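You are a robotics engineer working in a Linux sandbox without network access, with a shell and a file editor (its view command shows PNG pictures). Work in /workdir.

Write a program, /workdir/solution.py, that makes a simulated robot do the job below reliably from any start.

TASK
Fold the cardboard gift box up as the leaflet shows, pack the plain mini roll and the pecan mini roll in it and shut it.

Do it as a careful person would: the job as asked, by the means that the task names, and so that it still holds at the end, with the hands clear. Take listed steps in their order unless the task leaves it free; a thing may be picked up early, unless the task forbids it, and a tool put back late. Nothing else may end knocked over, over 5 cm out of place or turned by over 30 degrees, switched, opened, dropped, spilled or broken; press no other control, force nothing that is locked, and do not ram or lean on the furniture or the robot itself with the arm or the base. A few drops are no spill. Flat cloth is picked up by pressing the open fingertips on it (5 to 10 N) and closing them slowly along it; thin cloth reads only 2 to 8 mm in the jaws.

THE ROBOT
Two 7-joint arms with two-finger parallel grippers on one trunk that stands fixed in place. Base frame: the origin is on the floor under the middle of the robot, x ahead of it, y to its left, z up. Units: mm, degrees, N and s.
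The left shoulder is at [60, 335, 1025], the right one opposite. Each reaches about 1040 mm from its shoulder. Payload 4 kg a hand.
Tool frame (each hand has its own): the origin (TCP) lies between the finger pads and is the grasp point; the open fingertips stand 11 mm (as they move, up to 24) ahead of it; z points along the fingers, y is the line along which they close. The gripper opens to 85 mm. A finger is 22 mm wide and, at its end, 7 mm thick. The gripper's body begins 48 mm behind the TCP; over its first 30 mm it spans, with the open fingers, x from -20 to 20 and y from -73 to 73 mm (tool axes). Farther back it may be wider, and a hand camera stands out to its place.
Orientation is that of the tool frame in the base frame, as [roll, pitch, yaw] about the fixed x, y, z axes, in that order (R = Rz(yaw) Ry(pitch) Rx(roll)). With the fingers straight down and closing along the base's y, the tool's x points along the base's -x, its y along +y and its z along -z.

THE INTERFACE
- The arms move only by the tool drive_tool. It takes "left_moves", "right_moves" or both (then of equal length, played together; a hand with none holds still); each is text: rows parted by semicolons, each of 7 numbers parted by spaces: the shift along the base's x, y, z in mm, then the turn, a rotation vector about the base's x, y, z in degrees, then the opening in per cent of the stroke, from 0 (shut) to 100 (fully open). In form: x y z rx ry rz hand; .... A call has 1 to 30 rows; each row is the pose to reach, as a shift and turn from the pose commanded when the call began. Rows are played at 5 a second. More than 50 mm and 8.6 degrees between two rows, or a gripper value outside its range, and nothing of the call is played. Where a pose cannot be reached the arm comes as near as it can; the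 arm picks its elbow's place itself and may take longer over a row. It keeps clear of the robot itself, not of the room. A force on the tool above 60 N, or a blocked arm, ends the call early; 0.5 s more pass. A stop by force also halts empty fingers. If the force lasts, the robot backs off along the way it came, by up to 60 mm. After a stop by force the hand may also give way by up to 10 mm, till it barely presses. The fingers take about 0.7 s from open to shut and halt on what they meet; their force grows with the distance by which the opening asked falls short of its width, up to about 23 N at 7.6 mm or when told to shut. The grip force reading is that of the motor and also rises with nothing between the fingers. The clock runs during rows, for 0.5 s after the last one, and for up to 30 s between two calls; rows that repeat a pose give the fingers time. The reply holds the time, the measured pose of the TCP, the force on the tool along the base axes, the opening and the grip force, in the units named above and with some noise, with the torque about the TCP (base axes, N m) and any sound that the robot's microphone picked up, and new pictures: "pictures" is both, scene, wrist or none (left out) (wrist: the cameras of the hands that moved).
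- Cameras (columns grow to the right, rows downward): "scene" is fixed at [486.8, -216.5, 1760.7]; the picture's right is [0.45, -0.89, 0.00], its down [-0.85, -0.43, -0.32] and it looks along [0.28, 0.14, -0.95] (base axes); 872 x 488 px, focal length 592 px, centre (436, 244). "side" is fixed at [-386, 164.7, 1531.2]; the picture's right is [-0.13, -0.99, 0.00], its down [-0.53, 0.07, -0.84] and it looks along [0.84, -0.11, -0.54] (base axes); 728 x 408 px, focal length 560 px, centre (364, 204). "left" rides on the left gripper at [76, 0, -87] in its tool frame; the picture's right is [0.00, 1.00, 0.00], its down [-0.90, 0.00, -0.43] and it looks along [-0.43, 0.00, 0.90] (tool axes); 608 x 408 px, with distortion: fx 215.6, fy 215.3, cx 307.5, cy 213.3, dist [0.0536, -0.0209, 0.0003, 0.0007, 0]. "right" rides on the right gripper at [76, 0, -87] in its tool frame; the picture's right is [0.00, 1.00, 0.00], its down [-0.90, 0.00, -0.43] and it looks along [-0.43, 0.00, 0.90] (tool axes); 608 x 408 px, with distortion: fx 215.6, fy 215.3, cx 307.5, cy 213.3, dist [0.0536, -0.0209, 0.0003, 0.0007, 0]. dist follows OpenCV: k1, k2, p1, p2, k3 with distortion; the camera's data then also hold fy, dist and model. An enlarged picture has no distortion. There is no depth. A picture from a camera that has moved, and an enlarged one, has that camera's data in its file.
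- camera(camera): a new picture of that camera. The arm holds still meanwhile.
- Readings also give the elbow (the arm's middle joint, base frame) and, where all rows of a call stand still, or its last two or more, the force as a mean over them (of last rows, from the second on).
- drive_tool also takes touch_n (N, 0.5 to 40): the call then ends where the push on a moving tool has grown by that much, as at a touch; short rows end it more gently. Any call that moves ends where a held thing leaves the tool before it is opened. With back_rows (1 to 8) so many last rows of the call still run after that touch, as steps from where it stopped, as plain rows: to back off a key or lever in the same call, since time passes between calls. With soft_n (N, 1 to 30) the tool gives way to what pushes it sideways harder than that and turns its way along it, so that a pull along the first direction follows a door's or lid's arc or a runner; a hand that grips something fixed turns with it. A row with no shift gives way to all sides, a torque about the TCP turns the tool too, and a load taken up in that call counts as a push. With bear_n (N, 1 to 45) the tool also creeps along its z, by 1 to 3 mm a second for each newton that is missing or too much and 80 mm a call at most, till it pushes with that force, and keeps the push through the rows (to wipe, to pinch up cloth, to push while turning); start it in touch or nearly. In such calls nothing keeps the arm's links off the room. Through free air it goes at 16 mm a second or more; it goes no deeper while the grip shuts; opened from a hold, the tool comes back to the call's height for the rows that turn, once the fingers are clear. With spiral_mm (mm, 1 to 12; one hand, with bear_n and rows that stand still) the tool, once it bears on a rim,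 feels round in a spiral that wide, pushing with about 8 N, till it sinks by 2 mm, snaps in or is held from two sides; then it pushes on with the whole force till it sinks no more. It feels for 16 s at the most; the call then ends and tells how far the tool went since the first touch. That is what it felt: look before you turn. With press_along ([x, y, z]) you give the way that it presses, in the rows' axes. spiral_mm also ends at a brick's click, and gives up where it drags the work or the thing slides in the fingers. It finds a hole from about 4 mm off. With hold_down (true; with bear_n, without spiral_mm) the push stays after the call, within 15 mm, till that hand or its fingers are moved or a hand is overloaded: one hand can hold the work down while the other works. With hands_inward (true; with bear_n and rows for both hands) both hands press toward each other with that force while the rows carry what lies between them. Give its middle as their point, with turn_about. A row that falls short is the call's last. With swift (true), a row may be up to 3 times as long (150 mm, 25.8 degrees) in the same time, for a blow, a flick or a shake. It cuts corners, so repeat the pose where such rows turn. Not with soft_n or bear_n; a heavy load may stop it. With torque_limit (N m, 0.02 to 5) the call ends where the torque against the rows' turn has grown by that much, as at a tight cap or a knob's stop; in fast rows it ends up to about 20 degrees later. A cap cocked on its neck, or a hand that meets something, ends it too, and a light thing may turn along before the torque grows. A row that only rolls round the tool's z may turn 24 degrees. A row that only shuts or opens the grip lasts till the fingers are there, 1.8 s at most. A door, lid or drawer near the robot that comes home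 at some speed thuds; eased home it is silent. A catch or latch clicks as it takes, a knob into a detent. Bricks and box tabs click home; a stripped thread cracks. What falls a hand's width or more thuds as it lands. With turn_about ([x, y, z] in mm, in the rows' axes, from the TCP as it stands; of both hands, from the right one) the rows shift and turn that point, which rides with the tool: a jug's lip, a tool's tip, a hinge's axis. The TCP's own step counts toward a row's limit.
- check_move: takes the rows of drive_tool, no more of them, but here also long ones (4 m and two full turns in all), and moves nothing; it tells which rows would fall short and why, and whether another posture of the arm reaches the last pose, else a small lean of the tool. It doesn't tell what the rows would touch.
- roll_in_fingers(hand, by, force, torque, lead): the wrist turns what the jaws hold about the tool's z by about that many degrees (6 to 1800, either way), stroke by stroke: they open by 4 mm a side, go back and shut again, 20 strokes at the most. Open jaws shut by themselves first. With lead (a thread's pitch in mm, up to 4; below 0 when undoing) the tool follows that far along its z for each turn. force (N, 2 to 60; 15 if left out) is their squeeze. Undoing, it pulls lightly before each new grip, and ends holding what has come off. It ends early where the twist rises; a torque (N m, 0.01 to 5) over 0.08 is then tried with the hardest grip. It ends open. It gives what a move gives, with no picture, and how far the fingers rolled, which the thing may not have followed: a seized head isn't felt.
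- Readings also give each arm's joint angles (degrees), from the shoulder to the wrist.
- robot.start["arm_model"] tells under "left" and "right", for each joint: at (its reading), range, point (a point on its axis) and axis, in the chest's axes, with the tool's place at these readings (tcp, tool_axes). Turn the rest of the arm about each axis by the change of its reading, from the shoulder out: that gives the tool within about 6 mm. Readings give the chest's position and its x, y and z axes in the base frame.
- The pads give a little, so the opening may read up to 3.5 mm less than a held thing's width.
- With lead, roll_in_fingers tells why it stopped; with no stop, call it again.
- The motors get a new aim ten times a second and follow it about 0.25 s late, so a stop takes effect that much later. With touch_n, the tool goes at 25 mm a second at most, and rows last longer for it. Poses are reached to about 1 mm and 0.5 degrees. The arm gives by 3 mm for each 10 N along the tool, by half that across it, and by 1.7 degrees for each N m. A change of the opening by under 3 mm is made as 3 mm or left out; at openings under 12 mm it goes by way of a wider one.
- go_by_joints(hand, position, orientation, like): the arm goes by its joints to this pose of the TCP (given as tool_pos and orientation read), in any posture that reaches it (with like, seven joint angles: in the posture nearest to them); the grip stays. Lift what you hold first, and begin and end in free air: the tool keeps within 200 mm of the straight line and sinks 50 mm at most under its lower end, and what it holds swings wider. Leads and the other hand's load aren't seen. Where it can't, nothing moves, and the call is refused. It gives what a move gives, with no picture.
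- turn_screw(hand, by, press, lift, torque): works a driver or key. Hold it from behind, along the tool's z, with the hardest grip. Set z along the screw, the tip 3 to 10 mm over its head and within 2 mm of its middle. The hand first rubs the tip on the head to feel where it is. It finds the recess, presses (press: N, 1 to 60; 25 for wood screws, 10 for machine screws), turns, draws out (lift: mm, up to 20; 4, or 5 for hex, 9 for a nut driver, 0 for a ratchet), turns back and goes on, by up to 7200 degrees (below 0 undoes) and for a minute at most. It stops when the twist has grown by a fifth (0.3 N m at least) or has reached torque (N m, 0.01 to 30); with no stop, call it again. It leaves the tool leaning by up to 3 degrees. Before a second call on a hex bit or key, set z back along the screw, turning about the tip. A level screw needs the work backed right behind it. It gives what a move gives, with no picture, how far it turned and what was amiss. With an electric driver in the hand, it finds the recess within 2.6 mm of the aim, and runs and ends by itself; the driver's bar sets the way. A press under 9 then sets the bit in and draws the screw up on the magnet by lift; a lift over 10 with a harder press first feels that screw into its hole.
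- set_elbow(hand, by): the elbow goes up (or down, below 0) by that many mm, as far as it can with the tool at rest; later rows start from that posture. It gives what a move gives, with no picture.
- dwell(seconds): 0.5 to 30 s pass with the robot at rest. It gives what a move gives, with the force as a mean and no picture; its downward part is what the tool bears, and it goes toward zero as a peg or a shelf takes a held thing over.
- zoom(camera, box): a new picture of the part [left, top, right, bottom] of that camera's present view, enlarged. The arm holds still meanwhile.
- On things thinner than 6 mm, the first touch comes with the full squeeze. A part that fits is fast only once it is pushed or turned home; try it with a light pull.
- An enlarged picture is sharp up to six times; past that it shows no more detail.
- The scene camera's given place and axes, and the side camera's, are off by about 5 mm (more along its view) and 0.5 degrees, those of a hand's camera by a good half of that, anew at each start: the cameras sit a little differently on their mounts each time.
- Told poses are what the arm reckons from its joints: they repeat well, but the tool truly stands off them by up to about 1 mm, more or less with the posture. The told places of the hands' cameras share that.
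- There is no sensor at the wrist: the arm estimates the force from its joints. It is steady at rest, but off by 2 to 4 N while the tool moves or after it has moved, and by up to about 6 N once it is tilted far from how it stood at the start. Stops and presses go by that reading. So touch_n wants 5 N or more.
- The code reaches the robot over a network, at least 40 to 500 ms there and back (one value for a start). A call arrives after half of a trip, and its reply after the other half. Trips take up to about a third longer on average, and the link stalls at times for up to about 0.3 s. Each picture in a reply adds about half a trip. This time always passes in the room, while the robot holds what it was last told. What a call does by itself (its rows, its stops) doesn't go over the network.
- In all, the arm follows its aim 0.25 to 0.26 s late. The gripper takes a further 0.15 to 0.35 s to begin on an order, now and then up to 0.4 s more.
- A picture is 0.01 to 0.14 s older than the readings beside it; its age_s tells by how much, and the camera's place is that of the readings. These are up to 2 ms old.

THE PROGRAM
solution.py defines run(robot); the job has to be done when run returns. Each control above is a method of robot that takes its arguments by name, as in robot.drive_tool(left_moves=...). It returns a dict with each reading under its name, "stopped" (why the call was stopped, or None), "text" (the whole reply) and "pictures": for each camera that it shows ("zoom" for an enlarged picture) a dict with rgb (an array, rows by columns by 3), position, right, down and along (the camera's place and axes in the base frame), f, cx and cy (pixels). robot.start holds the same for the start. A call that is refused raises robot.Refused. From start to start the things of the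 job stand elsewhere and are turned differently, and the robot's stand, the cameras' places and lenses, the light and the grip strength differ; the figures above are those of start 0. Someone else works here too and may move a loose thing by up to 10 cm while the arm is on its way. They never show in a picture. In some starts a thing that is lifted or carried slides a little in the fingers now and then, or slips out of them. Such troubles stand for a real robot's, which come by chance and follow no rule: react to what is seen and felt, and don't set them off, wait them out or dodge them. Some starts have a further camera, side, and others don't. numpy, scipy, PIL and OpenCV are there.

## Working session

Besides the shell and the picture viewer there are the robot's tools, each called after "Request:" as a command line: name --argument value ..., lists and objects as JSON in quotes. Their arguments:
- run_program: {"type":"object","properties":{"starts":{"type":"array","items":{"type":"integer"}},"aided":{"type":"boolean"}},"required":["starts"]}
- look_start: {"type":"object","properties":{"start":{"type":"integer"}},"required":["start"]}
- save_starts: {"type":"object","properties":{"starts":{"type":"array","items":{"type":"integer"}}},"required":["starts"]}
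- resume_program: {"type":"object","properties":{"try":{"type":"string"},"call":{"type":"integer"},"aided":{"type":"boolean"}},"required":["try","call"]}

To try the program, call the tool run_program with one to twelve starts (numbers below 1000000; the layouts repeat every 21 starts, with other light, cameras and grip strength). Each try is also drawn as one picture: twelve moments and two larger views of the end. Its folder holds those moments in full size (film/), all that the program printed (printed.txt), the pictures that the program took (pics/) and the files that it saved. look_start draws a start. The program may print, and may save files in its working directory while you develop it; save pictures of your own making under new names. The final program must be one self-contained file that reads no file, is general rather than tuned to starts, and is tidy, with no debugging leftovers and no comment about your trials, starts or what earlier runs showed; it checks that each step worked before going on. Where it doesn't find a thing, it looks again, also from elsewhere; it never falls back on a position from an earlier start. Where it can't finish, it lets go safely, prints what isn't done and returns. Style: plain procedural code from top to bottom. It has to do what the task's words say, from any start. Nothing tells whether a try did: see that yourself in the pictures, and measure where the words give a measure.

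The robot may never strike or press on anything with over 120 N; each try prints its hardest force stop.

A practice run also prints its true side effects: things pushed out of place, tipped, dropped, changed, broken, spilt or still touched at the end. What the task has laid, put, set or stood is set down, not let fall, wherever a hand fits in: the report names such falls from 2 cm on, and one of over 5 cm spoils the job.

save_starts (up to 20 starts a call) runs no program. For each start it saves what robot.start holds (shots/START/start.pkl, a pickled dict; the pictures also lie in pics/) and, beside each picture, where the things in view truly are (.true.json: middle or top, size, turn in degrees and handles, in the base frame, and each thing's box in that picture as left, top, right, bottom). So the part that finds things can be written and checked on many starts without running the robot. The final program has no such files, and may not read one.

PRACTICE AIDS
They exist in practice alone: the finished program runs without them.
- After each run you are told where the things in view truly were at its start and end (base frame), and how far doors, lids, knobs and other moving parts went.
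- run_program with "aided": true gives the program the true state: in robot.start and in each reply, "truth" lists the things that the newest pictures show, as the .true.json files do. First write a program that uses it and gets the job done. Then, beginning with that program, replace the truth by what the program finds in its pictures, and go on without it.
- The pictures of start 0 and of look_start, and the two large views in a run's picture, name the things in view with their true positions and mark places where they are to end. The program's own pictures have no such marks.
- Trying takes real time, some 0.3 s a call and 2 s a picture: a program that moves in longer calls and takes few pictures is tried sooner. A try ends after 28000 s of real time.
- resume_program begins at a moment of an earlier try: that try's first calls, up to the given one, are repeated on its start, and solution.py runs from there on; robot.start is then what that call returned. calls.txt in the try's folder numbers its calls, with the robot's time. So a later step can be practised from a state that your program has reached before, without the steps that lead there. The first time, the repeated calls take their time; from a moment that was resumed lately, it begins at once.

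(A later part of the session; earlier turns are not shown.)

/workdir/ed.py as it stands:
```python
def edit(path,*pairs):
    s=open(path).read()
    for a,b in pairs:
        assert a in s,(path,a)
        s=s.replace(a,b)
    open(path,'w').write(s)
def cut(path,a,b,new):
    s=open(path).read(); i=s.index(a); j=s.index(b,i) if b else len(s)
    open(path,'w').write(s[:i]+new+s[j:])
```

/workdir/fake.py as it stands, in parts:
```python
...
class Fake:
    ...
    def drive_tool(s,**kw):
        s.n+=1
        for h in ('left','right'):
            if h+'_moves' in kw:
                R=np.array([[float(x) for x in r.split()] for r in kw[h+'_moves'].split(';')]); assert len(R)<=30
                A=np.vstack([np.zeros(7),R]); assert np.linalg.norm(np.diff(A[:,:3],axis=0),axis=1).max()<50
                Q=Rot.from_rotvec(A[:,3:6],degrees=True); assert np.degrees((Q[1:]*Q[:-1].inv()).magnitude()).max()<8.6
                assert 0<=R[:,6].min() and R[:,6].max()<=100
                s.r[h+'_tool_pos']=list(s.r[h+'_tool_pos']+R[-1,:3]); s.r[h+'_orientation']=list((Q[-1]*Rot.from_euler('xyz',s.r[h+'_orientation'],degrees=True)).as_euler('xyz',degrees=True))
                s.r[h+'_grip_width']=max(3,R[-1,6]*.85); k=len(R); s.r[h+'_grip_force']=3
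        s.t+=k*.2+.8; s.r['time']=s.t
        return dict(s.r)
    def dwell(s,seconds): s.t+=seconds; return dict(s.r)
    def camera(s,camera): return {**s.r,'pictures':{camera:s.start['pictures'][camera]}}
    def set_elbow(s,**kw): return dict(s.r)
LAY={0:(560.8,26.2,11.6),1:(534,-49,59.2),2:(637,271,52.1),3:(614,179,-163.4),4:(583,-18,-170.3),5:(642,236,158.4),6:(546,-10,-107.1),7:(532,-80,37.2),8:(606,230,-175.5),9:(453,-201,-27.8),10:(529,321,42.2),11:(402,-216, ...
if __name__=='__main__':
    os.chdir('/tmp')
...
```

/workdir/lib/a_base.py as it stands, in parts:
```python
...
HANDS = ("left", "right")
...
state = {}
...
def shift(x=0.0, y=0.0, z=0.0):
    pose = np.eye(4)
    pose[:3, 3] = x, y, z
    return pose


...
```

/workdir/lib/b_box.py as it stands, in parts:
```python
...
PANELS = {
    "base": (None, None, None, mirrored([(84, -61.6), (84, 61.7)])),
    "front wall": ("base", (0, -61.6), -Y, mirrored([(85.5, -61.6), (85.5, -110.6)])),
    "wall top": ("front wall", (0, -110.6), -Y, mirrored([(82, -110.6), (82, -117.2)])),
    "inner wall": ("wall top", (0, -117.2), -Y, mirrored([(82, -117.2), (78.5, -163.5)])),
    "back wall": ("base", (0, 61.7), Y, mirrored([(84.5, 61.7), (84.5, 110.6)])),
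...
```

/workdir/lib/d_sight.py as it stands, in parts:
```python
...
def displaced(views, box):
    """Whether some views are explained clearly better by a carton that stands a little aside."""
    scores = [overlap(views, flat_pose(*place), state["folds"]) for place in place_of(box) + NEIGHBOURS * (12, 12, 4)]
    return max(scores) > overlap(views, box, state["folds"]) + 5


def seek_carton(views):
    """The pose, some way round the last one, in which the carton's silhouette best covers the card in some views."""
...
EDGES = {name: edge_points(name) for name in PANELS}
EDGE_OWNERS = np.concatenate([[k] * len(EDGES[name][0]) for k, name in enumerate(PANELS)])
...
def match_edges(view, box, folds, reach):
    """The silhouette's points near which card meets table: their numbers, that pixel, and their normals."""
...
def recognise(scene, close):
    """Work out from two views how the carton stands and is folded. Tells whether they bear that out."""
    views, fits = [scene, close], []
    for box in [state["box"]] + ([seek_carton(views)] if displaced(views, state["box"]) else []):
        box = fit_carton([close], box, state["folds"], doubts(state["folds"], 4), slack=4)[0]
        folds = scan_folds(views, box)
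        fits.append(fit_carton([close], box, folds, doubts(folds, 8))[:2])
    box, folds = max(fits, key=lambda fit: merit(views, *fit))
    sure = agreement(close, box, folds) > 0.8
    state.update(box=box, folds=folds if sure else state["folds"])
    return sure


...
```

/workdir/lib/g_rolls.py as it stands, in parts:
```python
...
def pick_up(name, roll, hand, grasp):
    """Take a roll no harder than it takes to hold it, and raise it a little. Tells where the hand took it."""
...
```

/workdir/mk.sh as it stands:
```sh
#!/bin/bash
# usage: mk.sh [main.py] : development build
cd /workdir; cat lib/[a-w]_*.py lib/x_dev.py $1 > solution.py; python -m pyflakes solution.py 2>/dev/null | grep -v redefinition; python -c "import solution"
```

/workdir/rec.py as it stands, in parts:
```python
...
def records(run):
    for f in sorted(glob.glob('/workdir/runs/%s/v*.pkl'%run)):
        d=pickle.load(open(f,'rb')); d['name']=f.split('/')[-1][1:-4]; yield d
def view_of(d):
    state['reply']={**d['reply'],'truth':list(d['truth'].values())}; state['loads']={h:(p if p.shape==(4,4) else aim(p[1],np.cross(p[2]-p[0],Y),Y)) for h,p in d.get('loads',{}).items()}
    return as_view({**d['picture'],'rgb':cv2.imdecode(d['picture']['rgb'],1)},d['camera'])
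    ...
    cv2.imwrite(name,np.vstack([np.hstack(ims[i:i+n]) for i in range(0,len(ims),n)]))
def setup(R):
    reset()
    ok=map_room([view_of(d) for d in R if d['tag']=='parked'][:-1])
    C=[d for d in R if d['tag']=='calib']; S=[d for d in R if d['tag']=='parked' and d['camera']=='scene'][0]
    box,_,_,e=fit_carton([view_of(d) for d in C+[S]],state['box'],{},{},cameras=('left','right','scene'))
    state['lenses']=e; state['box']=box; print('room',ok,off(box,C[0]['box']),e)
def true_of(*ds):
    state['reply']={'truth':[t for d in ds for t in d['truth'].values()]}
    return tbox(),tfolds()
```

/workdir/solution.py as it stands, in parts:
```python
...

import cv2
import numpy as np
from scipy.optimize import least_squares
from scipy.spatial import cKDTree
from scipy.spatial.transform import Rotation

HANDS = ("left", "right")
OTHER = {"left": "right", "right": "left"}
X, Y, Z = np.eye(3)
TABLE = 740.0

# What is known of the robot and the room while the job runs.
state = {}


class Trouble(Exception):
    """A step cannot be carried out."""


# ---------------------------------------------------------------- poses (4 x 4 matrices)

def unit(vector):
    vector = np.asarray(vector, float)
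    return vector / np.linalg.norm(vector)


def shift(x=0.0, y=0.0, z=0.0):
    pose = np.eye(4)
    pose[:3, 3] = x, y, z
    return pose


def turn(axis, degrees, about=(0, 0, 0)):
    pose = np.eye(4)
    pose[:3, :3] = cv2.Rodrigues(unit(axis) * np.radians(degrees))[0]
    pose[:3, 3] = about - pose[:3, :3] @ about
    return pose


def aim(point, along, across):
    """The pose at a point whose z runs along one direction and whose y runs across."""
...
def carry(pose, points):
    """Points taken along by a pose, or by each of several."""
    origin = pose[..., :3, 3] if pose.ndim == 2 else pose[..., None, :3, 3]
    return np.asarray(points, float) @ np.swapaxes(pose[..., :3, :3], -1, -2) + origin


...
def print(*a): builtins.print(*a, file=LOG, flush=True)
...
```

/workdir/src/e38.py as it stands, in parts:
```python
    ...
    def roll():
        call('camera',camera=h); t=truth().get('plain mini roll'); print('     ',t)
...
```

```bash
cd /workdir; python - <<'E'
from ed import *
edit('lib/d_sight.py',('''    views, fits = [scene, close], []
    for box in [state["box"]] + ([seek_carton(views)] if displaced(views, state["box"]) else []):
''','''    views, boxes, fits = [scene, close], [state["box"]], []
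    if displaced(views, state["box"]):
        boxes += list(seek_carton(views) @ np.array([shift(y=y) for y in (0, -30, 30)]))
    for box in boxes:
'''))
E
python t_insp.py i 083_start3 | grep 0322; ./mk.sh
```

```text
0322_left True 0.96 0.98 [-2.  -5.7  0. ] IW 19/71 WT 84/34 FW 38/41 7.8s
```

Request:
run_program --starts '[22,24,27,30,33,35]' --aided true

```text
start 22: the program crashed; ended at 186 s after 101 calls; force stops 0; side effects: gift box is still touched; picture: runs/086_start22/film.png
truly, at the start (base frame, mm): cardboard gift box middle [534.0, -49.0, 741.0], turned 59.0 degrees; plain mini roll middle [730.0, -224.0, 767.0], turned -64.0 degrees; cardboard gift box inside top [533.0, -48.0, 743.0], turned 59.0 degrees; pecan mini roll middle [800.0, -367.0, 767.0], turned -64.0 degrees; cardboard gift box left front ear middle [554.0, -187.0, 741.0], turned to -0.0 degrees (shut 90.0, open 0.0); cardboard gift box right lid wing middle [438.0, 122.0, 741.0], turned to 0.0 degrees (shut 90.0, open 0.0); cardboard gift box left side middle [478.0, -142.0, 741.0], turned to 0.0 degrees (shut 90.0, open 0.0); cardboard gift box right back ear middle [516.0, 88.0, 741.0], turned to 0.0 degrees (shut 90.0, open 0.0); cardboard gift box lid middle [390.0, 37.0, 741.0], turned to -0.0 degrees (shut 90.0, open 0.0); cardboard gift box back wall middle [460.0, -5.0, 741.0], turned to -0.0 degrees (shut 90.0, open 0.0); cardboard gift box lid flap middle [324.0, 76.0, 741.0], turned to 0.0 degrees (shut 90.0, open 0.0); cardboard gift box left back ear middle [405.0, -98.0, 741.0], turned to 0.0 degrees (shut 90.0, open 0.0); cardboard gift box right side middle [590.0, 45.0, 741.0], turned to 0.0 degrees (shut 90.0, open 0.0); leaflet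 middle [689.0, 239.0, 873.0], turned -62.0 degrees; cardboard gift box left lid wing middle [338.0, -45.0, 741.0], turned to 0.0 degrees (shut 90.0, open 0.0); cardboard gift box front wall middle [608.0, -93.0, 741.0], turned to -0.0 degrees (shut 90.0, open 0.0)
truly, at the end (base frame, mm): cardboard gift box middle [541.0, -25.0, 741.0], turned 61.0 degrees; plain mini roll middle [730.0, -224.0, 767.0], turned -64.0 degrees; cardboard gift box inside top [540.0, -24.0, 743.0], turned 61.0 degrees; pecan mini roll middle [800.0, -367.0, 767.0], turned -64.0 degrees; cardboard gift box front wall middle [616.0, -68.0, 741.0], turned to 0.0 degrees (shut 90.0, open 0.0); cardboard gift box left side middle [499.0, -100.0, 766.0], turned to 86.5 degrees (shut 90.0, open 0.0); cardboard gift box wall top middle [641.0, -81.0, 742.0], turned to -0.0 degrees (shut 90.0, open 0.0); cardboard gift box left front ear middle [570.0, -150.0, 765.0], turned to -18.0 degrees (shut 90.0, open 0.0); cardboard gift box inner wall middle [664.0, -95.0, 742.0], turned to -0.0 degrees (shut 90.0, open 0.0); cardboard gift box right side middle [595.0, 69.0, 742.0], turned to 0.2 degrees (shut 90.0, open 0.0); cardboard gift box right front ear middle [671.0, 26.0, 742.0], turned to 0.7 degrees (shut 90.0, open 0.0); cardboard gift box right back ear middle [520.0, 111.0, 742.0], turned to 0.2 degrees (shut 90.0, open 0.0); cardboard gift box back wall middle [466.0, 17.0, 741.0], turned to 0.0 degrees (shut 90.0, open 0.0); cardboard gift box left back ear middle [421.0, -65.0, 765.0], turned to -17.9 degrees (shut 90.0, open 0.0); leaflet middle [690.0, 240.0, 873.0], turned -61.0 degrees; cardboard gift box right lid wing middle [441.0, 143.0, 742.0], turned to 0.0 degrees (shut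 90.0, open 0.0)
truly, parts that move: cardboard gift box left front ear turns from 90 (shut) to 0 (open) degrees: -0 at the start, -41.1 to -0 on the way, -18 at the end; cardboard gift box right lid wing turns from 90 (shut) to 0 (open) degrees: 0 at the start, 0 to 0 on the way, 0 at the end; cardboard gift box left side turns from 90 (shut) to 0 (open) degrees: 0 at the start, 0 to 150 on the way, 86.5 at the end; cardboard gift box right back ear turns from 90 (shut) to 0 (open) degrees: 0 at the start, 0 to 0.2 on the way, 0.2 at the end; cardboard gift box lid turns from 90 (shut) to 0 (open) degrees: -0 at the start, -0.1 to -0 on the way, -0 at the end; cardboard gift box back wall turns from 90 (shut) to 0 (open) degrees: -0 at the start, -0 to 0.2 on the way, 0 at the end; cardboard gift box lid flap turns from 90 (shut) to 0 (open) degrees: 0 at the start, 0 to 0 on the way, -0 at the end; cardboard gift box left back ear turns from 90 (shut) to 0 (open) degrees: 0 at the start, -41.1 to 0.1 on the way, -17.9 at the end
Traceback (most recent call last):
  File "solution.py", line 1739, in run
    fold_and_pack()
    ~~~~~~~~~~~~~^^
  File "solution.py", line 1728, in fold_and_pack
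    step(*arguments)
    ~~~~^^^^^^^^^^^^
  File "solution.py", line 1330, in raise_side
    for rise in [32] * (start < 8) + [24] * (start < 25):
                ~~~~~^~~~~~~~~~~~~
TypeError: can't multiply sequence by non-int of type 'numpy.bool'

start 24: the program crashed; ended at 179 s after 92 calls; force stops 0; side effects: gift box is still touched; picture: runs/086_start24/film.png
truly, at the start (base frame, mm): cardboard gift box middle [614.0, 179.0, 741.0], turned -163.0 degrees; plain mini roll middle [870.0, -194.0, 767.0], turned 163.0 degrees; cardboard gift box inside top [614.0, 177.0, 743.0], turned -163.0 degrees; pecan mini roll middle [718.0, -147.0, 767.0], turned 163.0 degrees; cardboard gift box right side middle [510.0, 148.0, 741.0], turned to 0.0 degrees (shut 90.0, open 0.0); cardboard gift box right front ear middle [485.0, 232.0, 741.0], turned to -0.0 degrees (shut 90.0, open 0.0); cardboard gift box right back ear middle [534.0, 66.0, 741.0], turned to 0.0 degrees (shut 90.0, open 0.0); cardboard gift box front wall middle [589.0, 262.0, 741.0], turned to -0.0 degrees (shut 90.0, open 0.0); cardboard gift box wall top middle [581.0, 288.0, 741.0], turned to -0.0 degrees (shut 90.0, open 0.0); cardboard gift box back wall middle [638.0, 96.0, 741.0], turned to -0.0 degrees (shut 90.0, open 0.0); cardboard gift box inner wall middle [573.0, 315.0, 741.0], turned to -0.0 degrees (shut 90.0, open 0.0); cardboard gift box right lid wing middle [569.0, -12.0, 741.0], turned to 0.0 degrees (shut 90.0, open 0.0); cardboard gift box left side middle [718.0, 210.0, 741.0], turned to 0.0 degrees (shut 90.0, open 0.0); cardboard gift box lid middle [661.0, 19.0, 741.0], turned to -0.0 degrees (shut 90.0, open 0.0); cardboard gift box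 left front ear middle [693.0, 294.0, 741.0], turned to -0.0 degrees (shut 90.0, open 0.0); cardboard gift box left back ear middle [742.0, 128.0, 741.0], turned to 0.0 degrees (shut 90.0, open 0.0)
truly, at the end (base frame, mm): cardboard gift box middle [612.0, 180.0, 741.0], turned -162.0 degrees; plain mini roll middle [870.0, -194.0, 767.0], turned 163.0 degrees; cardboard gift box inside top [612.0, 179.0, 743.0], turned -162.0 degrees; pecan mini roll middle [718.0, -147.0, 767.0], turned 163.0 degrees; cardboard gift box front wall middle [585.0, 262.0, 741.0], turned to 0.0 degrees (shut 90.0, open 0.0); cardboard gift box wall top middle [576.0, 289.0, 742.0], turned to -0.0 degrees (shut 90.0, open 0.0); cardboard gift box left front ear middle [671.0, 292.0, 765.0], turned to -8.9 degrees (shut 90.0, open 0.0); cardboard gift box left side middle [694.0, 208.0, 766.0], turned to 84.0 degrees (shut 90.0, open 0.0); cardboard gift box inner wall middle [567.0, 315.0, 742.0], turned to -0.0 degrees (shut 90.0, open 0.0); cardboard gift box right side middle [509.0, 146.0, 742.0], turned to 0.1 degrees (shut 90.0, open 0.0); cardboard gift box right back ear middle [536.0, 65.0, 742.0], turned to 0.2 degrees (shut 90.0, open 0.0); cardboard gift box right front ear middle [481.0, 229.0, 742.0], turned to 0.0 degrees (shut 90.0, open 0.0); cardboard gift box back wall middle [639.0, 99.0, 742.0], turned to 0.0 degrees (shut 90.0, open 0.0); cardboard gift box left back ear middle [725.0, 128.0, 765.0], turned to -8.9 degrees (shut 90.0, open 0.0); cardboard gift box right lid wing middle [573.0, -12.0, 742.0], turned to 0.0 degrees (shut 90.0, open 0.0); cardboard gift box lid middle [665.0, 22.0, 742.0], turned to -0.0 degrees (shut 90.0, open 0.0)
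truly, parts that move: cardboard gift box right side turns from 90 (shut) to 0 (open) degrees: 0 at the start, 0 to 0.1 on the way, 0.1 at the end; cardboard gift box right front ear turns from 90 (shut) to 0 (open) degrees: -0 at the start, -0 to -0 on the way, 0 at the end; cardboard gift box right back ear turns from 90 (shut) to 0 (open) degrees: 0 at the start, 0 to 0.2 on the way, 0.2 at the end; cardboard gift box front wall turns from 90 (shut) to 0 (open) degrees: -0 at the start, -0 to -0 on the way, 0 at the end; cardboard gift box wall top turns from 90 (shut) to 0 (open) degrees: -0 at the start, -0 to -0 on the way, -0 at the end; cardboard gift box back wall turns from 90 (shut) to 0 (open) degrees: -0 at the start, -0 to 0.2 on the way, 0 at the end; cardboard gift box inner wall turns from 90 (shut) to 0 (open) degrees: -0 at the start, -0 to -0 on the way, -0 at the end; cardboard gift box right lid wing turns from 90 (shut) to 0 (open) degrees: 0 at the start, 0 to 0 on the way, 0 at the end
Traceback (most recent call last):
  File "solution.py", line 1739, in run
    fold_and_pack()
    ~~~~~~~~~~~~~^^
  File "solution.py", line 1728, in fold_and_pack
    step(*arguments)
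    ~~~~^^^^^^^^^^^^
  File "solution.py", line 1330, in raise_side
    for rise in [32] * (start < 8) + [24] * (start < 25):
                ~~~~~^~~~~~~~~~~~~
TypeError: can't multiply sequence by non-int of type 'numpy.bool'

start 27: the program crashed; ended at 202 s after 108 calls; force stops 0; side effects: gift box is still touched; picture: runs/086_start27/film.png
truly, at the start (base frame, mm): cardboard gift box middle [546.0, -10.0, 741.0], turned -107.0 degrees; plain mini roll middle [893.0, -191.0, 767.0], turned 85.0 degrees; cardboard gift box inside top [547.0, -10.0, 743.0], turned -107.0 degrees; pecan mini roll middle [907.0, -32.0, 767.0], turned 85.0 degrees; cardboard gift box right side middle [514.0, -114.0, 741.0], turned to 0.0 degrees (shut 90.0, open 0.0); cardboard gift box right back ear middle [596.0, -139.0, 741.0], turned to 0.0 degrees (shut 90.0, open 0.0); cardboard gift box right front ear middle [430.0, -88.0, 741.0], turned to -0.0 degrees (shut 90.0, open 0.0); cardboard gift box left front ear middle [494.0, 120.0, 741.0], turned to -0.0 degrees (shut 90.0, open 0.0); cardboard gift box left side middle [578.0, 94.0, 741.0], turned to 0.0 degrees (shut 90.0, open 0.0); cardboard gift box right lid wing middle [680.0, -153.0, 741.0], turned to 0.0 degrees (shut 90.0, open 0.0); leaflet middle [747.0, 342.0, 873.0], turned -29.0 degrees; cardboard gift box wall top middle [437.0, 24.0, 741.0], turned to -0.0 degrees (shut 90.0, open 0.0); cardboard gift box inner wall middle [410.0, 32.0, 741.0], turned to -0.0 degrees (shut 90.0, open 0.0); cardboard gift box front wall middle [463.0, 16.0, 741.0], turned to -0.0 degrees (shut 90.0, open 0.0); cardboard gift box back wall middle [628.0, -35.0, 741.0], turned to -0.0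 degrees (shut 90.0, open 0.0); cardboard gift box left back ear middle [660.0, 69.0, 741.0], turned to 0.0 degrees (shut 90.0, open 0.0)
truly, at the end (base frame, mm): cardboard gift box middle [577.0, 23.0, 741.0], turned -90.0 degrees; plain mini roll middle [893.0, -191.0, 767.0], turned 85.0 degrees; cardboard gift box inside top [579.0, 23.0, 743.0], turned -90.0 degrees; pecan mini roll middle [907.0, -32.0, 767.0], turned 85.0 degrees; cardboard gift box front wall middle [491.0, 23.0, 741.0], turned to 0.0 degrees (shut 90.0, open 0.0); cardboard gift box wall top middle [463.0, 23.0, 742.0], turned to -0.0 degrees (shut 90.0, open 0.0); cardboard gift box left front ear middle [491.0, 115.0, 765.0], turned to -12.3 degrees (shut 90.0, open 0.0); cardboard gift box left side middle [578.0, 109.0, 766.0], turned to 85.3 degrees (shut 90.0, open 0.0); cardboard gift box inner wall middle [436.0, 23.0, 742.0], turned to -0.0 degrees (shut 90.0, open 0.0); cardboard gift box right side middle [577.0, -86.0, 742.0], turned to 0.2 degrees (shut 90.0, open 0.0); cardboard gift box right front ear middle [490.0, -85.0, 742.0], turned to 0.0 degrees (shut 90.0, open 0.0); cardboard gift box right back ear middle [663.0, -86.0, 742.0], turned to 0.2 degrees (shut 90.0, open 0.0); cardboard gift box back wall middle [664.0, 22.0, 741.0], turned to 0.0 degrees (shut 90.0, open 0.0); cardboard gift box left back ear middle [663.0, 114.0, 765.0], turned to -12.3 degrees (shut 90.0, open 0.0); cardboard gift box right lid wing middle [747.0, -75.0, 742.0], turned to 0.2 degrees (shut 90.0, open 0.0); cardboard gift box lid middle [745.0, 22.0, 742.0], turned to 0.0 degrees (shut 90.0, open 0.0)
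truly, parts that move: cardboard gift box right side turns from 90 (shut) to 0 (open) degrees: 0 at the start, 0 to 0.2 on the way, 0.2 at the end; cardboard gift box right back ear turns from 90 (shut) to 0 (open) degrees: 0 at the start, 0 to 0.2 on the way, 0.2 at the end; cardboard gift box right front ear turns from 90 (shut) to 0 (open) degrees: -0 at the start, -0 to -0 on the way, 0 at the end; cardboard gift box left front ear turns from 90 (shut) to 0 (open) degrees: -0 at the start, -28.2 to -0 on the way, -12.3 at the end; cardboard gift box left side turns from 90 (shut) to 0 (open) degrees: 0 at the start, 0 to 146.9 on the way, 85.3 at the end; cardboard gift box right lid wing turns from 90 (shut) to 0 (open) degrees: 0 at the start, 0 to 0.2 on the way, 0.2 at the end; cardboard gift box wall top turns from 90 (shut) to 0 (open) degrees: -0 at the start, -0 to -0 on the way, -0 at the end; cardboard gift box inner wall turns from 90 (shut) to 0 (open) degrees: -0 at the start, -0 to -0 on the way, -0 at the end
Traceback (most recent call last):
  File "solution.py", line 1739, in run
    fold_and_pack()
    ~~~~~~~~~~~~~^^
  File "solution.py", line 1728, in fold_and_pack
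    step(*arguments)
    ~~~~^^^^^^^^^^^^
  File "solution.py", line 1330, in raise_side
    for rise in [32] * (start < 8) + [24] * (start < 25):
                ~~~~~^~~~~~~~~~~~~
TypeError: can't multiply sequence by non-int of type 'numpy.bool'

start 30: the program crashed; ended at 169 s after 87 calls; force stops 0; side effects: gift box is still touched; picture: runs/086_start30/film.png
truly, at the start (base frame, mm): cardboard gift box middle [453.0, -201.0, 741.0], turned -28.0 degrees; plain mini roll middle [692.0, -737.0, 767.0], turned 148.0 degrees; cardboard gift box inside top [453.0, -199.0, 743.0], turned -28.0 degrees; pecan mini roll middle [557.0, -652.0, 767.0], turned 148.0 degrees; cardboard gift box back wall middle [493.0, -124.0, 741.0], turned to -0.0 degrees (shut 90.0, open 0.0); cardboard gift box lid middle [531.0, -53.0, 741.0], turned to -0.0 degrees (shut 90.0, open 0.0); cardboard gift box right lid wing middle [618.0, -95.0, 741.0], turned to 0.0 degrees (shut 90.0, open 0.0); cardboard gift box right back ear middle [588.0, -175.0, 741.0], turned to 0.0 degrees (shut 90.0, open 0.0); cardboard gift box lid flap middle [566.0, 15.0, 741.0], turned to 0.0 degrees (shut 90.0, open 0.0); cardboard gift box left lid wing middle [446.0, -5.0, 741.0], turned to 0.0 degrees (shut 90.0, open 0.0); cardboard gift box left back ear middle [397.0, -74.0, 741.0], turned to 0.0 degrees (shut 90.0, open 0.0); cardboard gift box right side middle [549.0, -251.0, 741.0], turned to 0.0 degrees (shut 90.0, open 0.0); cardboard gift box left side middle [356.0, -150.0, 741.0], turned to 0.0 degrees (shut 90.0, open 0.0); cardboard gift box front wall middle [412.0, -277.0, 741.0], turned to -0.0 degrees (shut 90.0, open 0.0); cardboard gift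 box right front ear middle [508.0, -328.0, 741.0], turned to -0.0 degrees (shut 90.0, open 0.0); cardboard gift box wall top middle [399.0, -302.0, 741.0], turned to -0.0 degrees (shut 90.0, open 0.0)
truly, at the end (base frame, mm): cardboard gift box middle [458.0, -205.0, 741.0], turned -26.0 degrees; plain mini roll middle [692.0, -737.0, 767.0], turned 148.0 degrees; cardboard gift box inside top [458.0, -203.0, 743.0], turned -26.0 degrees; pecan mini roll middle [557.0, -652.0, 767.0], turned 148.0 degrees; cardboard gift box back wall middle [496.0, -127.0, 741.0], turned to 0.2 degrees (shut 90.0, open 0.0); cardboard gift box left back ear middle [413.0, -88.0, 765.0], turned to -12.7 degrees (shut 90.0, open 0.0); cardboard gift box left side middle [381.0, -167.0, 766.0], turned to 85.4 degrees (shut 90.0, open 0.0); cardboard gift box right side middle [555.0, -253.0, 742.0], turned to 0.1 degrees (shut 90.0, open 0.0); cardboard gift box lid middle [531.0, -55.0, 742.0], turned to -0.1 degrees (shut 90.0, open 0.0); cardboard gift box right back ear middle [593.0, -176.0, 742.0], turned to 0.2 degrees (shut 90.0, open 0.0); cardboard gift box right front ear middle [517.0, -331.0, 742.0], turned to -0.0 degrees (shut 90.0, open 0.0); cardboard gift box left lid wing middle [445.0, -9.0, 742.0], turned to -0.0 degrees (shut 90.0, open 0.0); cardboard gift box front wall middle [420.0, -282.0, 742.0], turned to 0.3 degrees (shut 90.0, open 0.0); cardboard gift box left front ear middle [337.0, -242.0, 765.0], turned to -12.7 degrees (shut 90.0, open 0.0); cardboard gift box wall top middle [407.0, -307.0, 742.0], turned to -0.0 degrees (shut 90.0, open 0.0); cardboard gift box right lid wing middle [620.0, -95.0, 742.0], turned to -0.0 degrees (shut 90.0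, open 0.0)
truly, parts that move: cardboard gift box back wall turns from 90 (shut) to 0 (open) degrees: -0 at the start, -0 to 0.3 on the way, 0.2 at the end; cardboard gift box lid turns from 90 (shut) to 0 (open) degrees: -0 at the start, -0.3 to -0 on the way, -0.1 at the end; cardboard gift box right lid wing turns from 90 (shut) to 0 (open) degrees: 0 at the start, 0 to 0 on the way, -0 at the end; cardboard gift box right back ear turns from 90 (shut) to 0 (open) degrees: 0 at the start, 0 to 0.2 on the way, 0.2 at the end; cardboard gift box lid flap turns from 90 (shut) to 0 (open) degrees: 0 at the start, 0 to 0 on the way, 0 at the end; cardboard gift box left lid wing turns from 90 (shut) to 0 (open) degrees: 0 at the start, 0 to 0 on the way, -0 at the end; cardboard gift box left back ear turns from 90 (shut) to 0 (open) degrees: 0 at the start, -29.1 to 0.1 on the way, -12.7 at the end; cardboard gift box right side turns from 90 (shut) to 0 (open) degrees: 0 at the start, 0 to 0.1 on the way, 0.1 at the end
Traceback (most recent call last):
  File "solution.py", line 1739, in run
    fold_and_pack()
    ~~~~~~~~~~~~~^^
  File "solution.py", line 1728, in fold_and_pack
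    step(*arguments)
    ~~~~^^^^^^^^^^^^
  File "solution.py", line 1330, in raise_side
    for rise in [32] * (start < 8) + [24] * (start < 25):
                ~~~~~^~~~~~~~~~~~~
TypeError: can't multiply sequence by non-int of type 'numpy.bool'

start 33: the program crashed; ended at 164 s after 92 calls; force stops 0; side effects: gift box is still touched; picture: runs/086_start33/film.png
truly, at the start (base frame, mm): cardboard gift box middle [559.0, 88.0, 741.0], turned 93.0 degrees; plain mini roll middle [928.0, -89.0, 767.0], turned -153.0 degrees; cardboard gift box inside top [557.0, 87.0, 743.0], turned 93.0 degrees; pecan mini roll middle [785.0, -162.0, 767.0], turned -153.0 degrees; cardboard gift box left back ear middle [479.0, -25.0, 741.0], turned to 0.0 degrees (shut 90.0, open 0.0); cardboard gift box left side middle [565.0, -21.0, 741.0], turned to 0.0 degrees (shut 90.0, open 0.0); cardboard gift box left lid wing middle [394.0, -19.0, 741.0], turned to 0.0 degrees (shut 90.0, open 0.0); cardboard gift box left front ear middle [652.0, -16.0, 741.0], turned to -0.0 degrees (shut 90.0, open 0.0); cardboard gift box right lid wing middle [384.0, 176.0, 741.0], turned to 0.0 degrees (shut 90.0, open 0.0); cardboard gift box right back ear middle [468.0, 191.0, 741.0], turned to 0.0 degrees (shut 90.0, open 0.0); cardboard gift box lid middle [392.0, 79.0, 741.0], turned to -0.0 degrees (shut 90.0, open 0.0); cardboard gift box back wall middle [473.0, 83.0, 741.0], turned to -0.0 degrees (shut 90.0, open 0.0); cardboard gift box right side middle [553.0, 196.0, 741.0], turned to 0.0 degrees (shut 90.0, open 0.0); cardboard gift box lid flap middle [316.0, 75.0, 741.0], turned to 0.0 degrees (shut 90.0, open 0.0); cardboard gift box front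 wall middle [645.0, 92.0, 741.0], turned to -0.0 degrees (shut 90.0, open 0.0); cardboard gift box right front ear middle [641.0, 201.0, 741.0], turned to -0.0 degrees (shut 90.0, open 0.0)
truly, at the end (base frame, mm): cardboard gift box middle [561.0, 89.0, 741.0], turned 93.0 degrees; plain mini roll middle [928.0, -89.0, 767.0], turned -153.0 degrees; cardboard gift box inside top [559.0, 89.0, 743.0], turned 93.0 degrees; pecan mini roll middle [785.0, -162.0, 767.0], turned -153.0 degrees; cardboard gift box front wall middle [647.0, 94.0, 741.0], turned to 0.0 degrees (shut 90.0, open 0.0); cardboard gift box wall top middle [675.0, 95.0, 742.0], turned to -0.0 degrees (shut 90.0, open 0.0); cardboard gift box left side middle [565.0, 3.0, 766.0], turned to 85.3 degrees (shut 90.0, open 0.0); cardboard gift box left front ear middle [652.0, 2.0, 765.0], turned to -12.8 degrees (shut 90.0, open 0.0); cardboard gift box inner wall middle [702.0, 97.0, 742.0], turned to -0.0 degrees (shut 90.0, open 0.0); cardboard gift box right side middle [555.0, 197.0, 742.0], turned to 0.1 degrees (shut 90.0, open 0.0); cardboard gift box back wall middle [474.0, 84.0, 741.0], turned to 0.0 degrees (shut 90.0, open 0.0); cardboard gift box right front ear middle [642.0, 202.0, 742.0], turned to 0.0 degrees (shut 90.0, open 0.0); cardboard gift box right back ear middle [469.0, 192.0, 742.0], turned to 0.1 degrees (shut 90.0, open 0.0); cardboard gift box left back ear middle [481.0, -8.0, 765.0], turned to -12.8 degrees (shut 90.0, open 0.0); cardboard gift box right lid wing middle [385.0, 177.0, 742.0], turned to -0.0 degrees (shut 90.0, open 0.0); leaflet middle [742.0, 316.0, 873.0], turned -32.0 degrees
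truly, parts that move: cardboard gift box left back ear turns from 90 (shut) to 0 (open) degrees: 0 at the start, -29.1 to 0.1 on the way, -12.8 at the end; cardboard gift box left side turns from 90 (shut) to 0 (open) degrees: 0 at the start, 0 to 147.1 on the way, 85.3 at the end; cardboard gift box left lid wing turns from 90 (shut) to 0 (open) degrees: 0 at the start, 0 to 0 on the way, 0 at the end; cardboard gift box left front ear turns from 90 (shut) to 0 (open) degrees: -0 at the start, -29.2 to -0 on the way, -12.8 at the end; cardboard gift box right lid wing turns from 90 (shut) to 0 (open) degrees: 0 at the start, 0 to 0 on the way, -0 at the end; cardboard gift box right back ear turns from 90 (shut) to 0 (open) degrees: 0 at the start, 0 to 0.1 on the way, 0.1 at the end; cardboard gift box lid turns from 90 (shut) to 0 (open) degrees: -0 at the start, -0 to -0 on the way, 0 at the end; cardboard gift box back wall turns from 90 (shut) to 0 (open) degrees: -0 at the start, -0 to 0.1 on the way, 0 at the end
Traceback (most recent call last):
  File "solution.py", line 1739, in run
    fold_and_pack()
    ~~~~~~~~~~~~~^^
  File "solution.py", line 1728, in fold_and_pack
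    step(*arguments)
    ~~~~^^^^^^^^^^^^
  File "solution.py", line 1330, in raise_side
    for rise in [32] * (start < 8) + [24] * (start < 25):
                ~~~~~^~~~~~~~~~~~~
TypeError: can't multiply sequence by non-int of type 'numpy.bool'

start 35: the program crashed; ended at 185 s after 94 calls; force stops 0; side effects: gift box is still touched; picture: runs/086_start35/film.png
truly, at the start (base frame, mm): cardboard gift box middle [439.0, -252.0, 741.0], turned 38.0 degrees; plain mini roll middle [355.0, -571.0, 767.0], turned -65.0 degrees; cardboard gift box inside top [438.0, -250.0, 743.0], turned 38.0 degrees; pecan mini roll middle [423.0, -716.0, 767.0], turned -65.0 degrees; cardboard gift box right lid wing middle [413.0, -57.0, 741.0], turned to 0.0 degrees (shut 90.0, open 0.0); cardboard gift box left front ear middle [406.0, -387.0, 741.0], turned to -0.0 degrees (shut 90.0, open 0.0); cardboard gift box lid flap middle [290.0, -58.0, 741.0], turned to 0.0 degrees (shut 90.0, open 0.0); cardboard gift box lid middle [337.0, -119.0, 741.0], turned to -0.0 degrees (shut 90.0, open 0.0); cardboard gift box right back ear middle [473.0, -117.0, 741.0], turned to 0.0 degrees (shut 90.0, open 0.0); cardboard gift box left side middle [353.0, -318.0, 741.0], turned to 0.0 degrees (shut 90.0, open 0.0); cardboard gift box inner wall middle [525.0, -364.0, 741.0], turned to -0.0 degrees (shut 90.0, open 0.0); cardboard gift box back wall middle [386.0, -183.0, 741.0], turned to -0.0 degrees (shut 90.0, open 0.0); cardboard gift box wall top middle [509.0, -342.0, 741.0], turned to -0.0 degrees (shut 90.0, open 0.0); cardboard gift box front wall middle [492.0, -320.0, 741.0], turned to -0.0 degrees (shut 90.0, open 0.0); narrow serving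 board middle [389.0, -644.0, 744.0], turned -155.0 degrees; cardboard gift box left lid wing middle [258.0, -176.0, 741.0], turned to 0.0 degrees (shut 90.0, open 0.0)
truly, at the end (base frame, mm): cardboard gift box middle [500.0, -66.0, 741.0], turned 46.0 degrees; plain mini roll middle [355.0, -571.0, 767.0], turned -65.0 degrees; cardboard gift box inside top [499.0, -65.0, 743.0], turned 46.0 degrees; pecan mini roll middle [423.0, -716.0, 767.0], turned -65.0 degrees; cardboard gift box front wall middle [563.0, -125.0, 742.0], turned to 0.2 degrees (shut 90.0, open 0.0); cardboard gift box wall top middle [583.0, -144.0, 742.0], turned to 0.0 degrees (shut 90.0, open 0.0); cardboard gift box left side middle [441.0, -128.0, 766.0], turned to 85.7 degrees (shut 90.0, open 0.0); cardboard gift box left front ear middle [499.0, -193.0, 765.0], turned to -14.2 degrees (shut 90.0, open 0.0); cardboard gift box inner wall middle [603.0, -163.0, 742.0], turned to 0.0 degrees (shut 90.0, open 0.0); cardboard gift box right side middle [575.0, 13.0, 742.0], turned to 0.2 degrees (shut 90.0, open 0.0); cardboard gift box right front ear middle [638.0, -47.0, 742.0], turned to 0.2 degrees (shut 90.0, open 0.0); cardboard gift box right back ear middle [513.0, 72.0, 742.0], turned to 0.3 degrees (shut 90.0, open 0.0); cardboard gift box back wall middle [438.0, -6.0, 742.0], turned to 0.0 degrees (shut 90.0, open 0.0); cardboard gift box left back ear middle [375.0, -74.0, 765.0], turned to -14.1 degrees (shut 90.0, open 0.0); cardboard gift box right lid wing middle [444.0, 122.0, 742.0], turned to 0.1 degrees (shut 90.0, open 0.0); cardboard gift box lid middle [379.0, 50.0, 742.0], turned to -0.0 degrees (shut 90.0, open 0.0)
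truly, parts that move: cardboard gift box right lid wing turns from 90 (shut) to 0 (open) degrees: 0 at the start, 0 to 0.1 on the way, 0.1 at the end; cardboard gift box left front ear turns from 90 (shut) to 0 (open) degrees: -0 at the start, -32.7 to -0 on the way, -14.2 at the end; cardboard gift box lid flap turns from 90 (shut) to 0 (open) degrees: 0 at the start, 0 to 0 on the way, -0 at the end; cardboard gift box lid turns from 90 (shut) to 0 (open) degrees: -0 at the start, -0.3 to -0 on the way, -0 at the end; cardboard gift box right back ear turns from 90 (shut) to 0 (open) degrees: 0 at the start, 0 to 0.3 on the way, 0.3 at the end; cardboard gift box left side turns from 90 (shut) to 0 (open) degrees: 0 at the start, 0 to 147.9 on the way, 85.7 at the end; cardboard gift box inner wall turns from 90 (shut) to 0 (open) degrees: -0 at the start, -0 to -0 on the way, 0 at the end; cardboard gift box back wall turns from 90 (shut) to 0 (open) degrees: -0 at the start, -0 to 0.3 on the way, 0 at the end
Traceback (most recent call last):
  File "solution.py", line 1739, in run
    fold_and_pack()
    ~~~~~~~~~~~~~^^
  File "solution.py", line 1728, in fold_and_pack
    step(*arguments)
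    ~~~~^^^^^^^^^^^^
  File "solution.py", line 1330, in raise_side
    for rise in [32] * (start < 8) + [24] * (start < 25):
                ~~~~~^~~~~~~~~~~~~
TypeError: can't multiply sequence by non-int of type 'numpy.bool'
```

```bash
cd /workdir; python - <<'E'
from ed import *
edit('lib/f_ops.py',('[32] * (start < 8) + [24] * (start < 25)','(32, 24) if start < 8 else (24,) if start < 25 else ()'))
s=open('fake.py').read()
s=s[:s.index("if __name__")].replace("    def camera(s,camera): return {**s.r,'pictures':{camera:s.start['pictures'][camera]}}\n","    def camera(s,camera): return {'text':'','stopped':None,'pictures':{camera:render(s,camera)}}\n")
s=s.replace("        s.t+=k*.2+.8;","        follow(s)\n        s.t+=k*.2+.8;")
s+='''
import cv2
def follow(s):
    for h,p in G['state']['loads'].items():
        m=G['shift'](*s.r[h+'_tool_pos']); m[:3,:3]=Rot.from_euler('xyz',s.r[h+'_orientation'],degrees=True).as_matrix()
        n=min(s.R,key=lambda n:np.linalg.norm((s.R[n]-m@p)[:3,3])); s.R[n]=m@p
def render(s,c):
    S=G['state']; carry=G['carry']; p={k:v for k,v in s.start['pictures'][c].items() if k not in('dist','fy')}
    if c in('left','right'):
        m=G['measured'](c); p['position']=carry(m,(76,0,-87)); p['right'],p['down'],p['along']=np.array([[0,1,0],[-.902,0,-.431],[-.431,0,.902]])@m[:3,:3].T
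    A=np.array([p['right'],p['down'],p['along']]); im=np.zeros_like(p['rgb']); im[:]=(90,60,40); T=np.array([72,90,104.])
    def col(a,b,l=1): return tuple(np.clip(T*l*np.exp([a,0,b]),0,255))
    def poly(P,colour):
        L=(P-p['position'])@A.T; out=[]
        for a,b in zip(L,np.roll(L,-1,0)):
            if a[2]>20: out.append(a)
            if (a[2]>20)!=(b[2]>20): out.append(a+(b-a)*(20-a[2])/(b[2]-a[2]))
        if len(out)>2:
            L=np.array(out); cv2.fillConvexPoly(im,cv2.convexHull(np.rint((p['f']*L[:,:2]/L[:,2:]+(p['cx'],p['cy']))*16).astype(np.int32)),colour,8,4)
    poly(s.table,col(0,0)); Lf=carry(s.leaflet,G['LEAFLET']); poly(Lf[[0,1,4,3]],col(.22,-.25,1.6)); poly(Lf[[1,2,5,4]],col(.22,-.25,1.6))
    poly(carry(s.board,[(-160,-35,0),(160,-35,0),(160,35,0),(-160,35,0)]),col(.45,-.7,.9))
    for n in G['PANELS']:
        for z in(0,3): poly(carry(S['box'] if S['lenses'] else s.box,G['outline'](n,S['folds'],z)),col(.27,-.42,1.6))
    for n,R in s.R.items():
        for a in np.radians(np.arange(0,360,15)):
            if R[:3,:3]@(0,np.cos(a+.13),np.sin(a+.13))@(p['position']-R[:3,3])>0:
                for x0,x1,cc in((-62,62,col(.64,-1)),(-15,15,col(.25,-.29,1.8) if n=='plain' else col(0,-.62,.8))):
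                    poly(carry(R,[(x,21*np.cos(b),19*np.sin(b)) for x,b in((x0,a),(x1,a),(x1,a+.27),(x0,a+.27))]),cc)
    return {**p,'rgb':im}
if __name__=='__main__':
    os.chdir('/tmp')
    for n in map(int,sys.argv[1:]):
        G={}; exec(compile(open('/workdir/solution.py').read(),'solution.py','exec'),G)
        G['say']=G['keep']=lambda *a:None; G['print']=print; G['truth']=lambda:{}
        r=Fake(n); t=time.time(); G['as_view']=G.get('_as_view',G['as_view']); S=G['state']
        G['begin'](r); G['map_room']([G['as_view'](p,c) for c,p in r.start['pictures'].items()])
        r.box=G['flat_pose'](*LAY[n]); r.leaflet=G['flat_pose'](*S['leaflet']); r.table=np.c_[cv2.boxPoints(cv2.minAreaRect(G['MAP'][S['inside']>0][:,:2].astype(np.float32))),[740]*4]
        r.R={k:G['shift'](z=27)@G['flat_pose'](*q['centre'][:2],q['yaw']) for k,q in r.rolls.items()}
        r.board=r.R['plain']@G['shift'](z=-19); r.board[:2,3]=(r.R['plain']+r.R['pecan'])[:2,3]/2
        G['run'](r)
        print('start',n,'calls',r.n,'sim',round(r.t),'cpu %.1f'%(time.time()-t))
'''
open('fake.py','w').write(s)
E
./mk.sh; (OMP_NUM_THREADS=1 python fake.py 3 > /tmp/f3.txt 2>&1 &  OMP_NUM_THREADS=1 python fake.py 6 > /tmp/f6.txt 2>&1; wait); grep -v "glance\|^PLAN\|^SEEN" /tmp/f3.txt | cut -c1-150 | tail -32; tail -3 /tmp/f6.txt | cut -c1-200;  for n in 22 24 27 30 33 35; do grep -h "SEEN\|agree\|Could" runs/086_start$n/log.txt | cut -c1-90| tr '\n' ' '; grep -h glance runs/086_start$n/log.txt | tr -d '\n' | sed 's/glance//g'; echo; done
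```

```text
== fold in the flap
== pack the plain roll
  find plain [ 870. -194.  163.] 767.0 None
DIRECT right 0.04982069588394285 (0, 30, 0)
== pack the plain roll
  check plain None
   grip 37.2 37.196 3.0 [0. 0. 0.]
   lifted 3.0
   carried 3.0
   down 37.196 [0. 0. 0.]
== pack the plain roll
  find plain [ 875. -192.  162.] 767.0 None
DIRECT right 0.0 (0, 30, 0)
  check plain None
   grip 37.2 37.196 3.0 [0. 0. 0.]
   lifted 3.0
   carried 3.0
   down 37.196 [0. 0. 0.]
== pack the plain roll
  find plain [ 874. -183.  162.] 767.0 None
DIRECT right 0.0 (0, 30, 0)
  check plain None
   grip 37.2 37.196 3.0 [0. 0. 0.]
   lifted 3.0
   carried 3.0
   down 37.196 [0. 0. 0.]
== pack the plain roll
  find plain [588.   2.  12.] 767.0 None
Could not pack the plain roll: the plain roll is out of reach.
== pack the plain roll
Giving up: the hands cannot pack the plain roll. Not done: pack the plain roll; shut the lid.
start 3 calls 520 sim 1078 cpu 93.5
== pack the pecan roll
Giving up: the hands cannot pack the pecan roll. Not done: pack the pecan roll; shut the lid.
start 6 calls 564 sim 1141 cpu 94.9
SEEN #40 [535. -50.  59.] [-0.5 -1.5 -0.2]  SEEN #53 [538. -28.  60.] [-0.3 -1.2 -0.3]  SEEN #86 [542. -27.  60.] [-0.2 -1.7 -0.2] LS 81/87 LFE -14/-18 LBE -13/-18    l [-1.7 -2.5 -0.4]   l [-1.9 -2.5 -0.3]   r [ 0.6 -1.1 -0.2]   r [ 1.4 -1.3  0.1]   l [-0.3 -2.5 -0.7]
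SEEN #42 [ 614.  181. -164.] [-0.5 -1.5 -0.2]  SEEN #77 [ 612.  183. -162.] [-1.3 -2.  -0. ] LS 84/84 LFE -10/-9 LBE -9/-9    r [-1.1 -1.9 -0. ]   l [-0.8 -1.6  0.1]   l [-0.6 -0.9  0.1]   r [-0.3 -1.3 -0.1]
SEEN #41 [ 544.   -9. -107.] [-0.5 -2.1  0. ]  SEEN #75 [ 545.  -10. -106.] [ 0.1 -2.1  0.1] LS 85/85 LFE -13/-12 LBE -11/-12 SEEN #93 [574.  23. -90.] [-0.4 -2.9  0.3]     r [-0.1 -2.8 -0.1]   l [-1.3 -2.1  0. ]   l [-0.4 -1.8  0.2]   l [-1.  -0.6  0.1]   r [ 1.4 -1.4  0. ]
  agreement 0.87 right SEEN #35 [ 452. -201.  -28.] [-0.3 -0.8  0.2]  SEEN #71 [ 456. -202.  -26.] [-0.6  0.4  0. ] LS 86/85 LFE -13/-13 LBE -12/-13    l [-0.  -1.5 -0.2]   r [ 0.  -0.2  0.1]   l [ 0.  -2.1  0.1]   r [-0.2  0.6 -0. ]
SEEN #41 [561.  88.  93.] [ 0.7 -1.8 -0. ]  SEEN #76 [561.  89.  93.] [ 1.1 -1.8 -0.2] LS 86/85 LFE -13/-13 LBE -12/-13    l [-1.3 -2.2 -0.1]   r [0.1 0.7 0.3]   r [ 1.6 -0.5  0.1]   l [ 1.7 -0.7 -0.2]
SEEN #32 [ 441. -252.   38.] [ 0.7 -1.2 -0.3]  SEEN #45 [499. -68.  46.] [ 0.2 -1.7  0.1]  SEEN #79 [502. -67.  46.] [ 0.5 -2.1 -0. ] LS 85/86 LFE -12/-14 LBE -12/-14    r [ 0.8 -1.9 -0.3]   l [-0. -1.  0.]   r [-0.3 -1.3  0.2]   r [-0.1 -1.5 -0.1]   l [ 2.4 -1.4 -0.2]
```

```bash
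cd /workdir; python - <<'E'
from ed import *
edit('fake.py',("        n=min(s.R,key=lambda n:np.linalg.norm((s.R[n]-m@p)[:3,3])); s.R[n]=m@p","        s.R[s.held]=m@p"),
("        G['run'](r)\n","        pu=G['pick_up']\n        def pick_up(n,*a): r.held=n; return pu(n,*a)\n        G['pick_up']=pick_up; G['run'](r)\n"))
edit('rec.py',("def setup(R):","def setup0(R):"))
open('rec.py','a').write('''
def load(run,k=0):
    f=sorted(glob.glob('/workdir/runs/%s/s[0-9]*.pkl'%run))[k]; state.clear(); state.update(pickle.load(open(f,'rb')))
''')
E
cat > t_model.py <<'E'
exec(open('/workdir/rec.py').read())
acc={}
P=np.concatenate([EDGES[n][0] for n in PANELS]); RUN=np.concatenate([EDGES[n][1] for n in PANELS])
for run in sorted(glob.glob('/workdir/runs/086_*')):
    run=run.split('/')[-1]; load(run)
    for d in records(run):
        if d['tag']=='calibrate' and d['camera'] in HANDS:
            v=view_of(d); tb,_=true_of(d); ch,found,nor=match_edges(v,tb,{},6)
            rays=np.c_[(found-v['centre'])/v['f'],np.ones(len(found))]@v['axes']
            pts=v['position']+rays*((v['position'][2]-740-P[ch,2])/-rays[:,2])[:,None]
            loc=carry(np.linalg.inv(tb),pts)
            for k,l in zip(ch,loc):
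                n=np.array([RUN[k,1],-RUN[k,0]]); n=n*np.sign(n[np.argmax(abs(n))])
                acc.setdefault((list(PANELS)[EDGE_OWNERS[k]],tuple(n.round(1).tolist()),round(float(P[k,:2]@n))),[]).append((l[:2]-P[k,:2])@n)
for k,r in acc.items():
    if len(r)>60: print(k,len(r),np.percentile(r,[20,50,80]))
print({n:(t.get('pivot'),t['centre']) for n,t in d['truth'].items() if n in('','back wall','front wall')})
E
python t_model.py
```

```text
('inner wall', (1.0, -0.1), 91) 157 [-1.7 -0.4  0.4]
('inner wall', (-0.0, 1.0), -164) 622 [-4.1 -1.7 -0.9]
('flap', (1.0, 0.3), 131) 131 [-1.1 -0.1  0.7]
('flap', (-0.0, 1.0), 266) 408 [-2.1 -1.3 -0.8]
('flap', (1.0, -0.3), -131) 100 [-0.7  0.2  1.1]
('left side', (1.0, 0.0), -133) 676 [-0.8 -0.2  0.8]
('left front ear', (1.0, 0.0), -132) 134 [-1.2 -0.2  0.3]
('left back ear', (-0.0, 1.0), 116) 163 [-1.  -0.4  0.2]
('left wing', (0.8, 0.6), -3) 91 [-3.8 -3.1 -2.2]
('left wing', (0.8, 0.6), -7) 129 [-4.  -3.3 -2.1]
('left wing', (-0.4, 0.9), 233) 92 [-1.2 -0.5 -0.2]
('right side', (1.0, 0.0), 133) 589 [-1.  -0.3  0.6]
('right front ear', (0.0, 1.0), -117) 107 [-2.  -1.4 -0.4]
('right front ear', (0.9, -0.5), 161) 61 [-0.7  0.3  1. ]
('right front ear', (1.0, 0.0), 132) 103 [-1.4 -0.3  0.3]
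('right back ear', (0.0, 1.0), 116) 158 [-1.7 -1.1 -0.5]
('right back ear', (0.9, 0.5), 161) 122 [-1.2 -0.6  0.2]
('right back ear', (1.0, -0.0), 132) 186 [-1.1 -0.3  0.9]
('right wing', (0.8, -0.6), 3) 94 [2.4 3.5 4.6]
('right wing', (0.8, -0.6), 7) 132 [2.7 3.8 5. ]
('right wing', (0.8, -0.5), 12) 127 [1.  2.4 3.7]
('right wing', (1.0, 0.0), 120) 181 [-0.9  0.4  1.6]
('right wing', (0.4, 0.9), 233) 173 [-1.7 -1.1 -0.4]
('inner wall', (1.0, 0.1), -91) 157 [-1.3 -0.3  0.3]
('left front ear', (-0.0, 1.0), -117) 111 [-1.4 -1.  -0.4]
('left front ear', (0.9, 0.5), -161) 65 [-1.4 -0.5 -0.3]
('left back ear', (0.9, -0.5), -161) 104 [-0.2  0.5  1.4]
('left back ear', (1.0, -0.0), -132) 164 [-0.4  0.3  1.3]
('left wing', (0.8, 0.5), -12) 100 [-2.7 -1.8 -1. ]
('left wing', (1.0, 0.0), -120) 84 [-1.1 -0.8 -0.3]
{'': (None, [500.0, -66.0, 741.0]), 'front wall': ([545.0, -108.0, 741.0], [563.0, -125.0, 742.0]), 'back wall': ([456.0, -23.0, 741.0], [438.0, -6.0, 742.0])}
```

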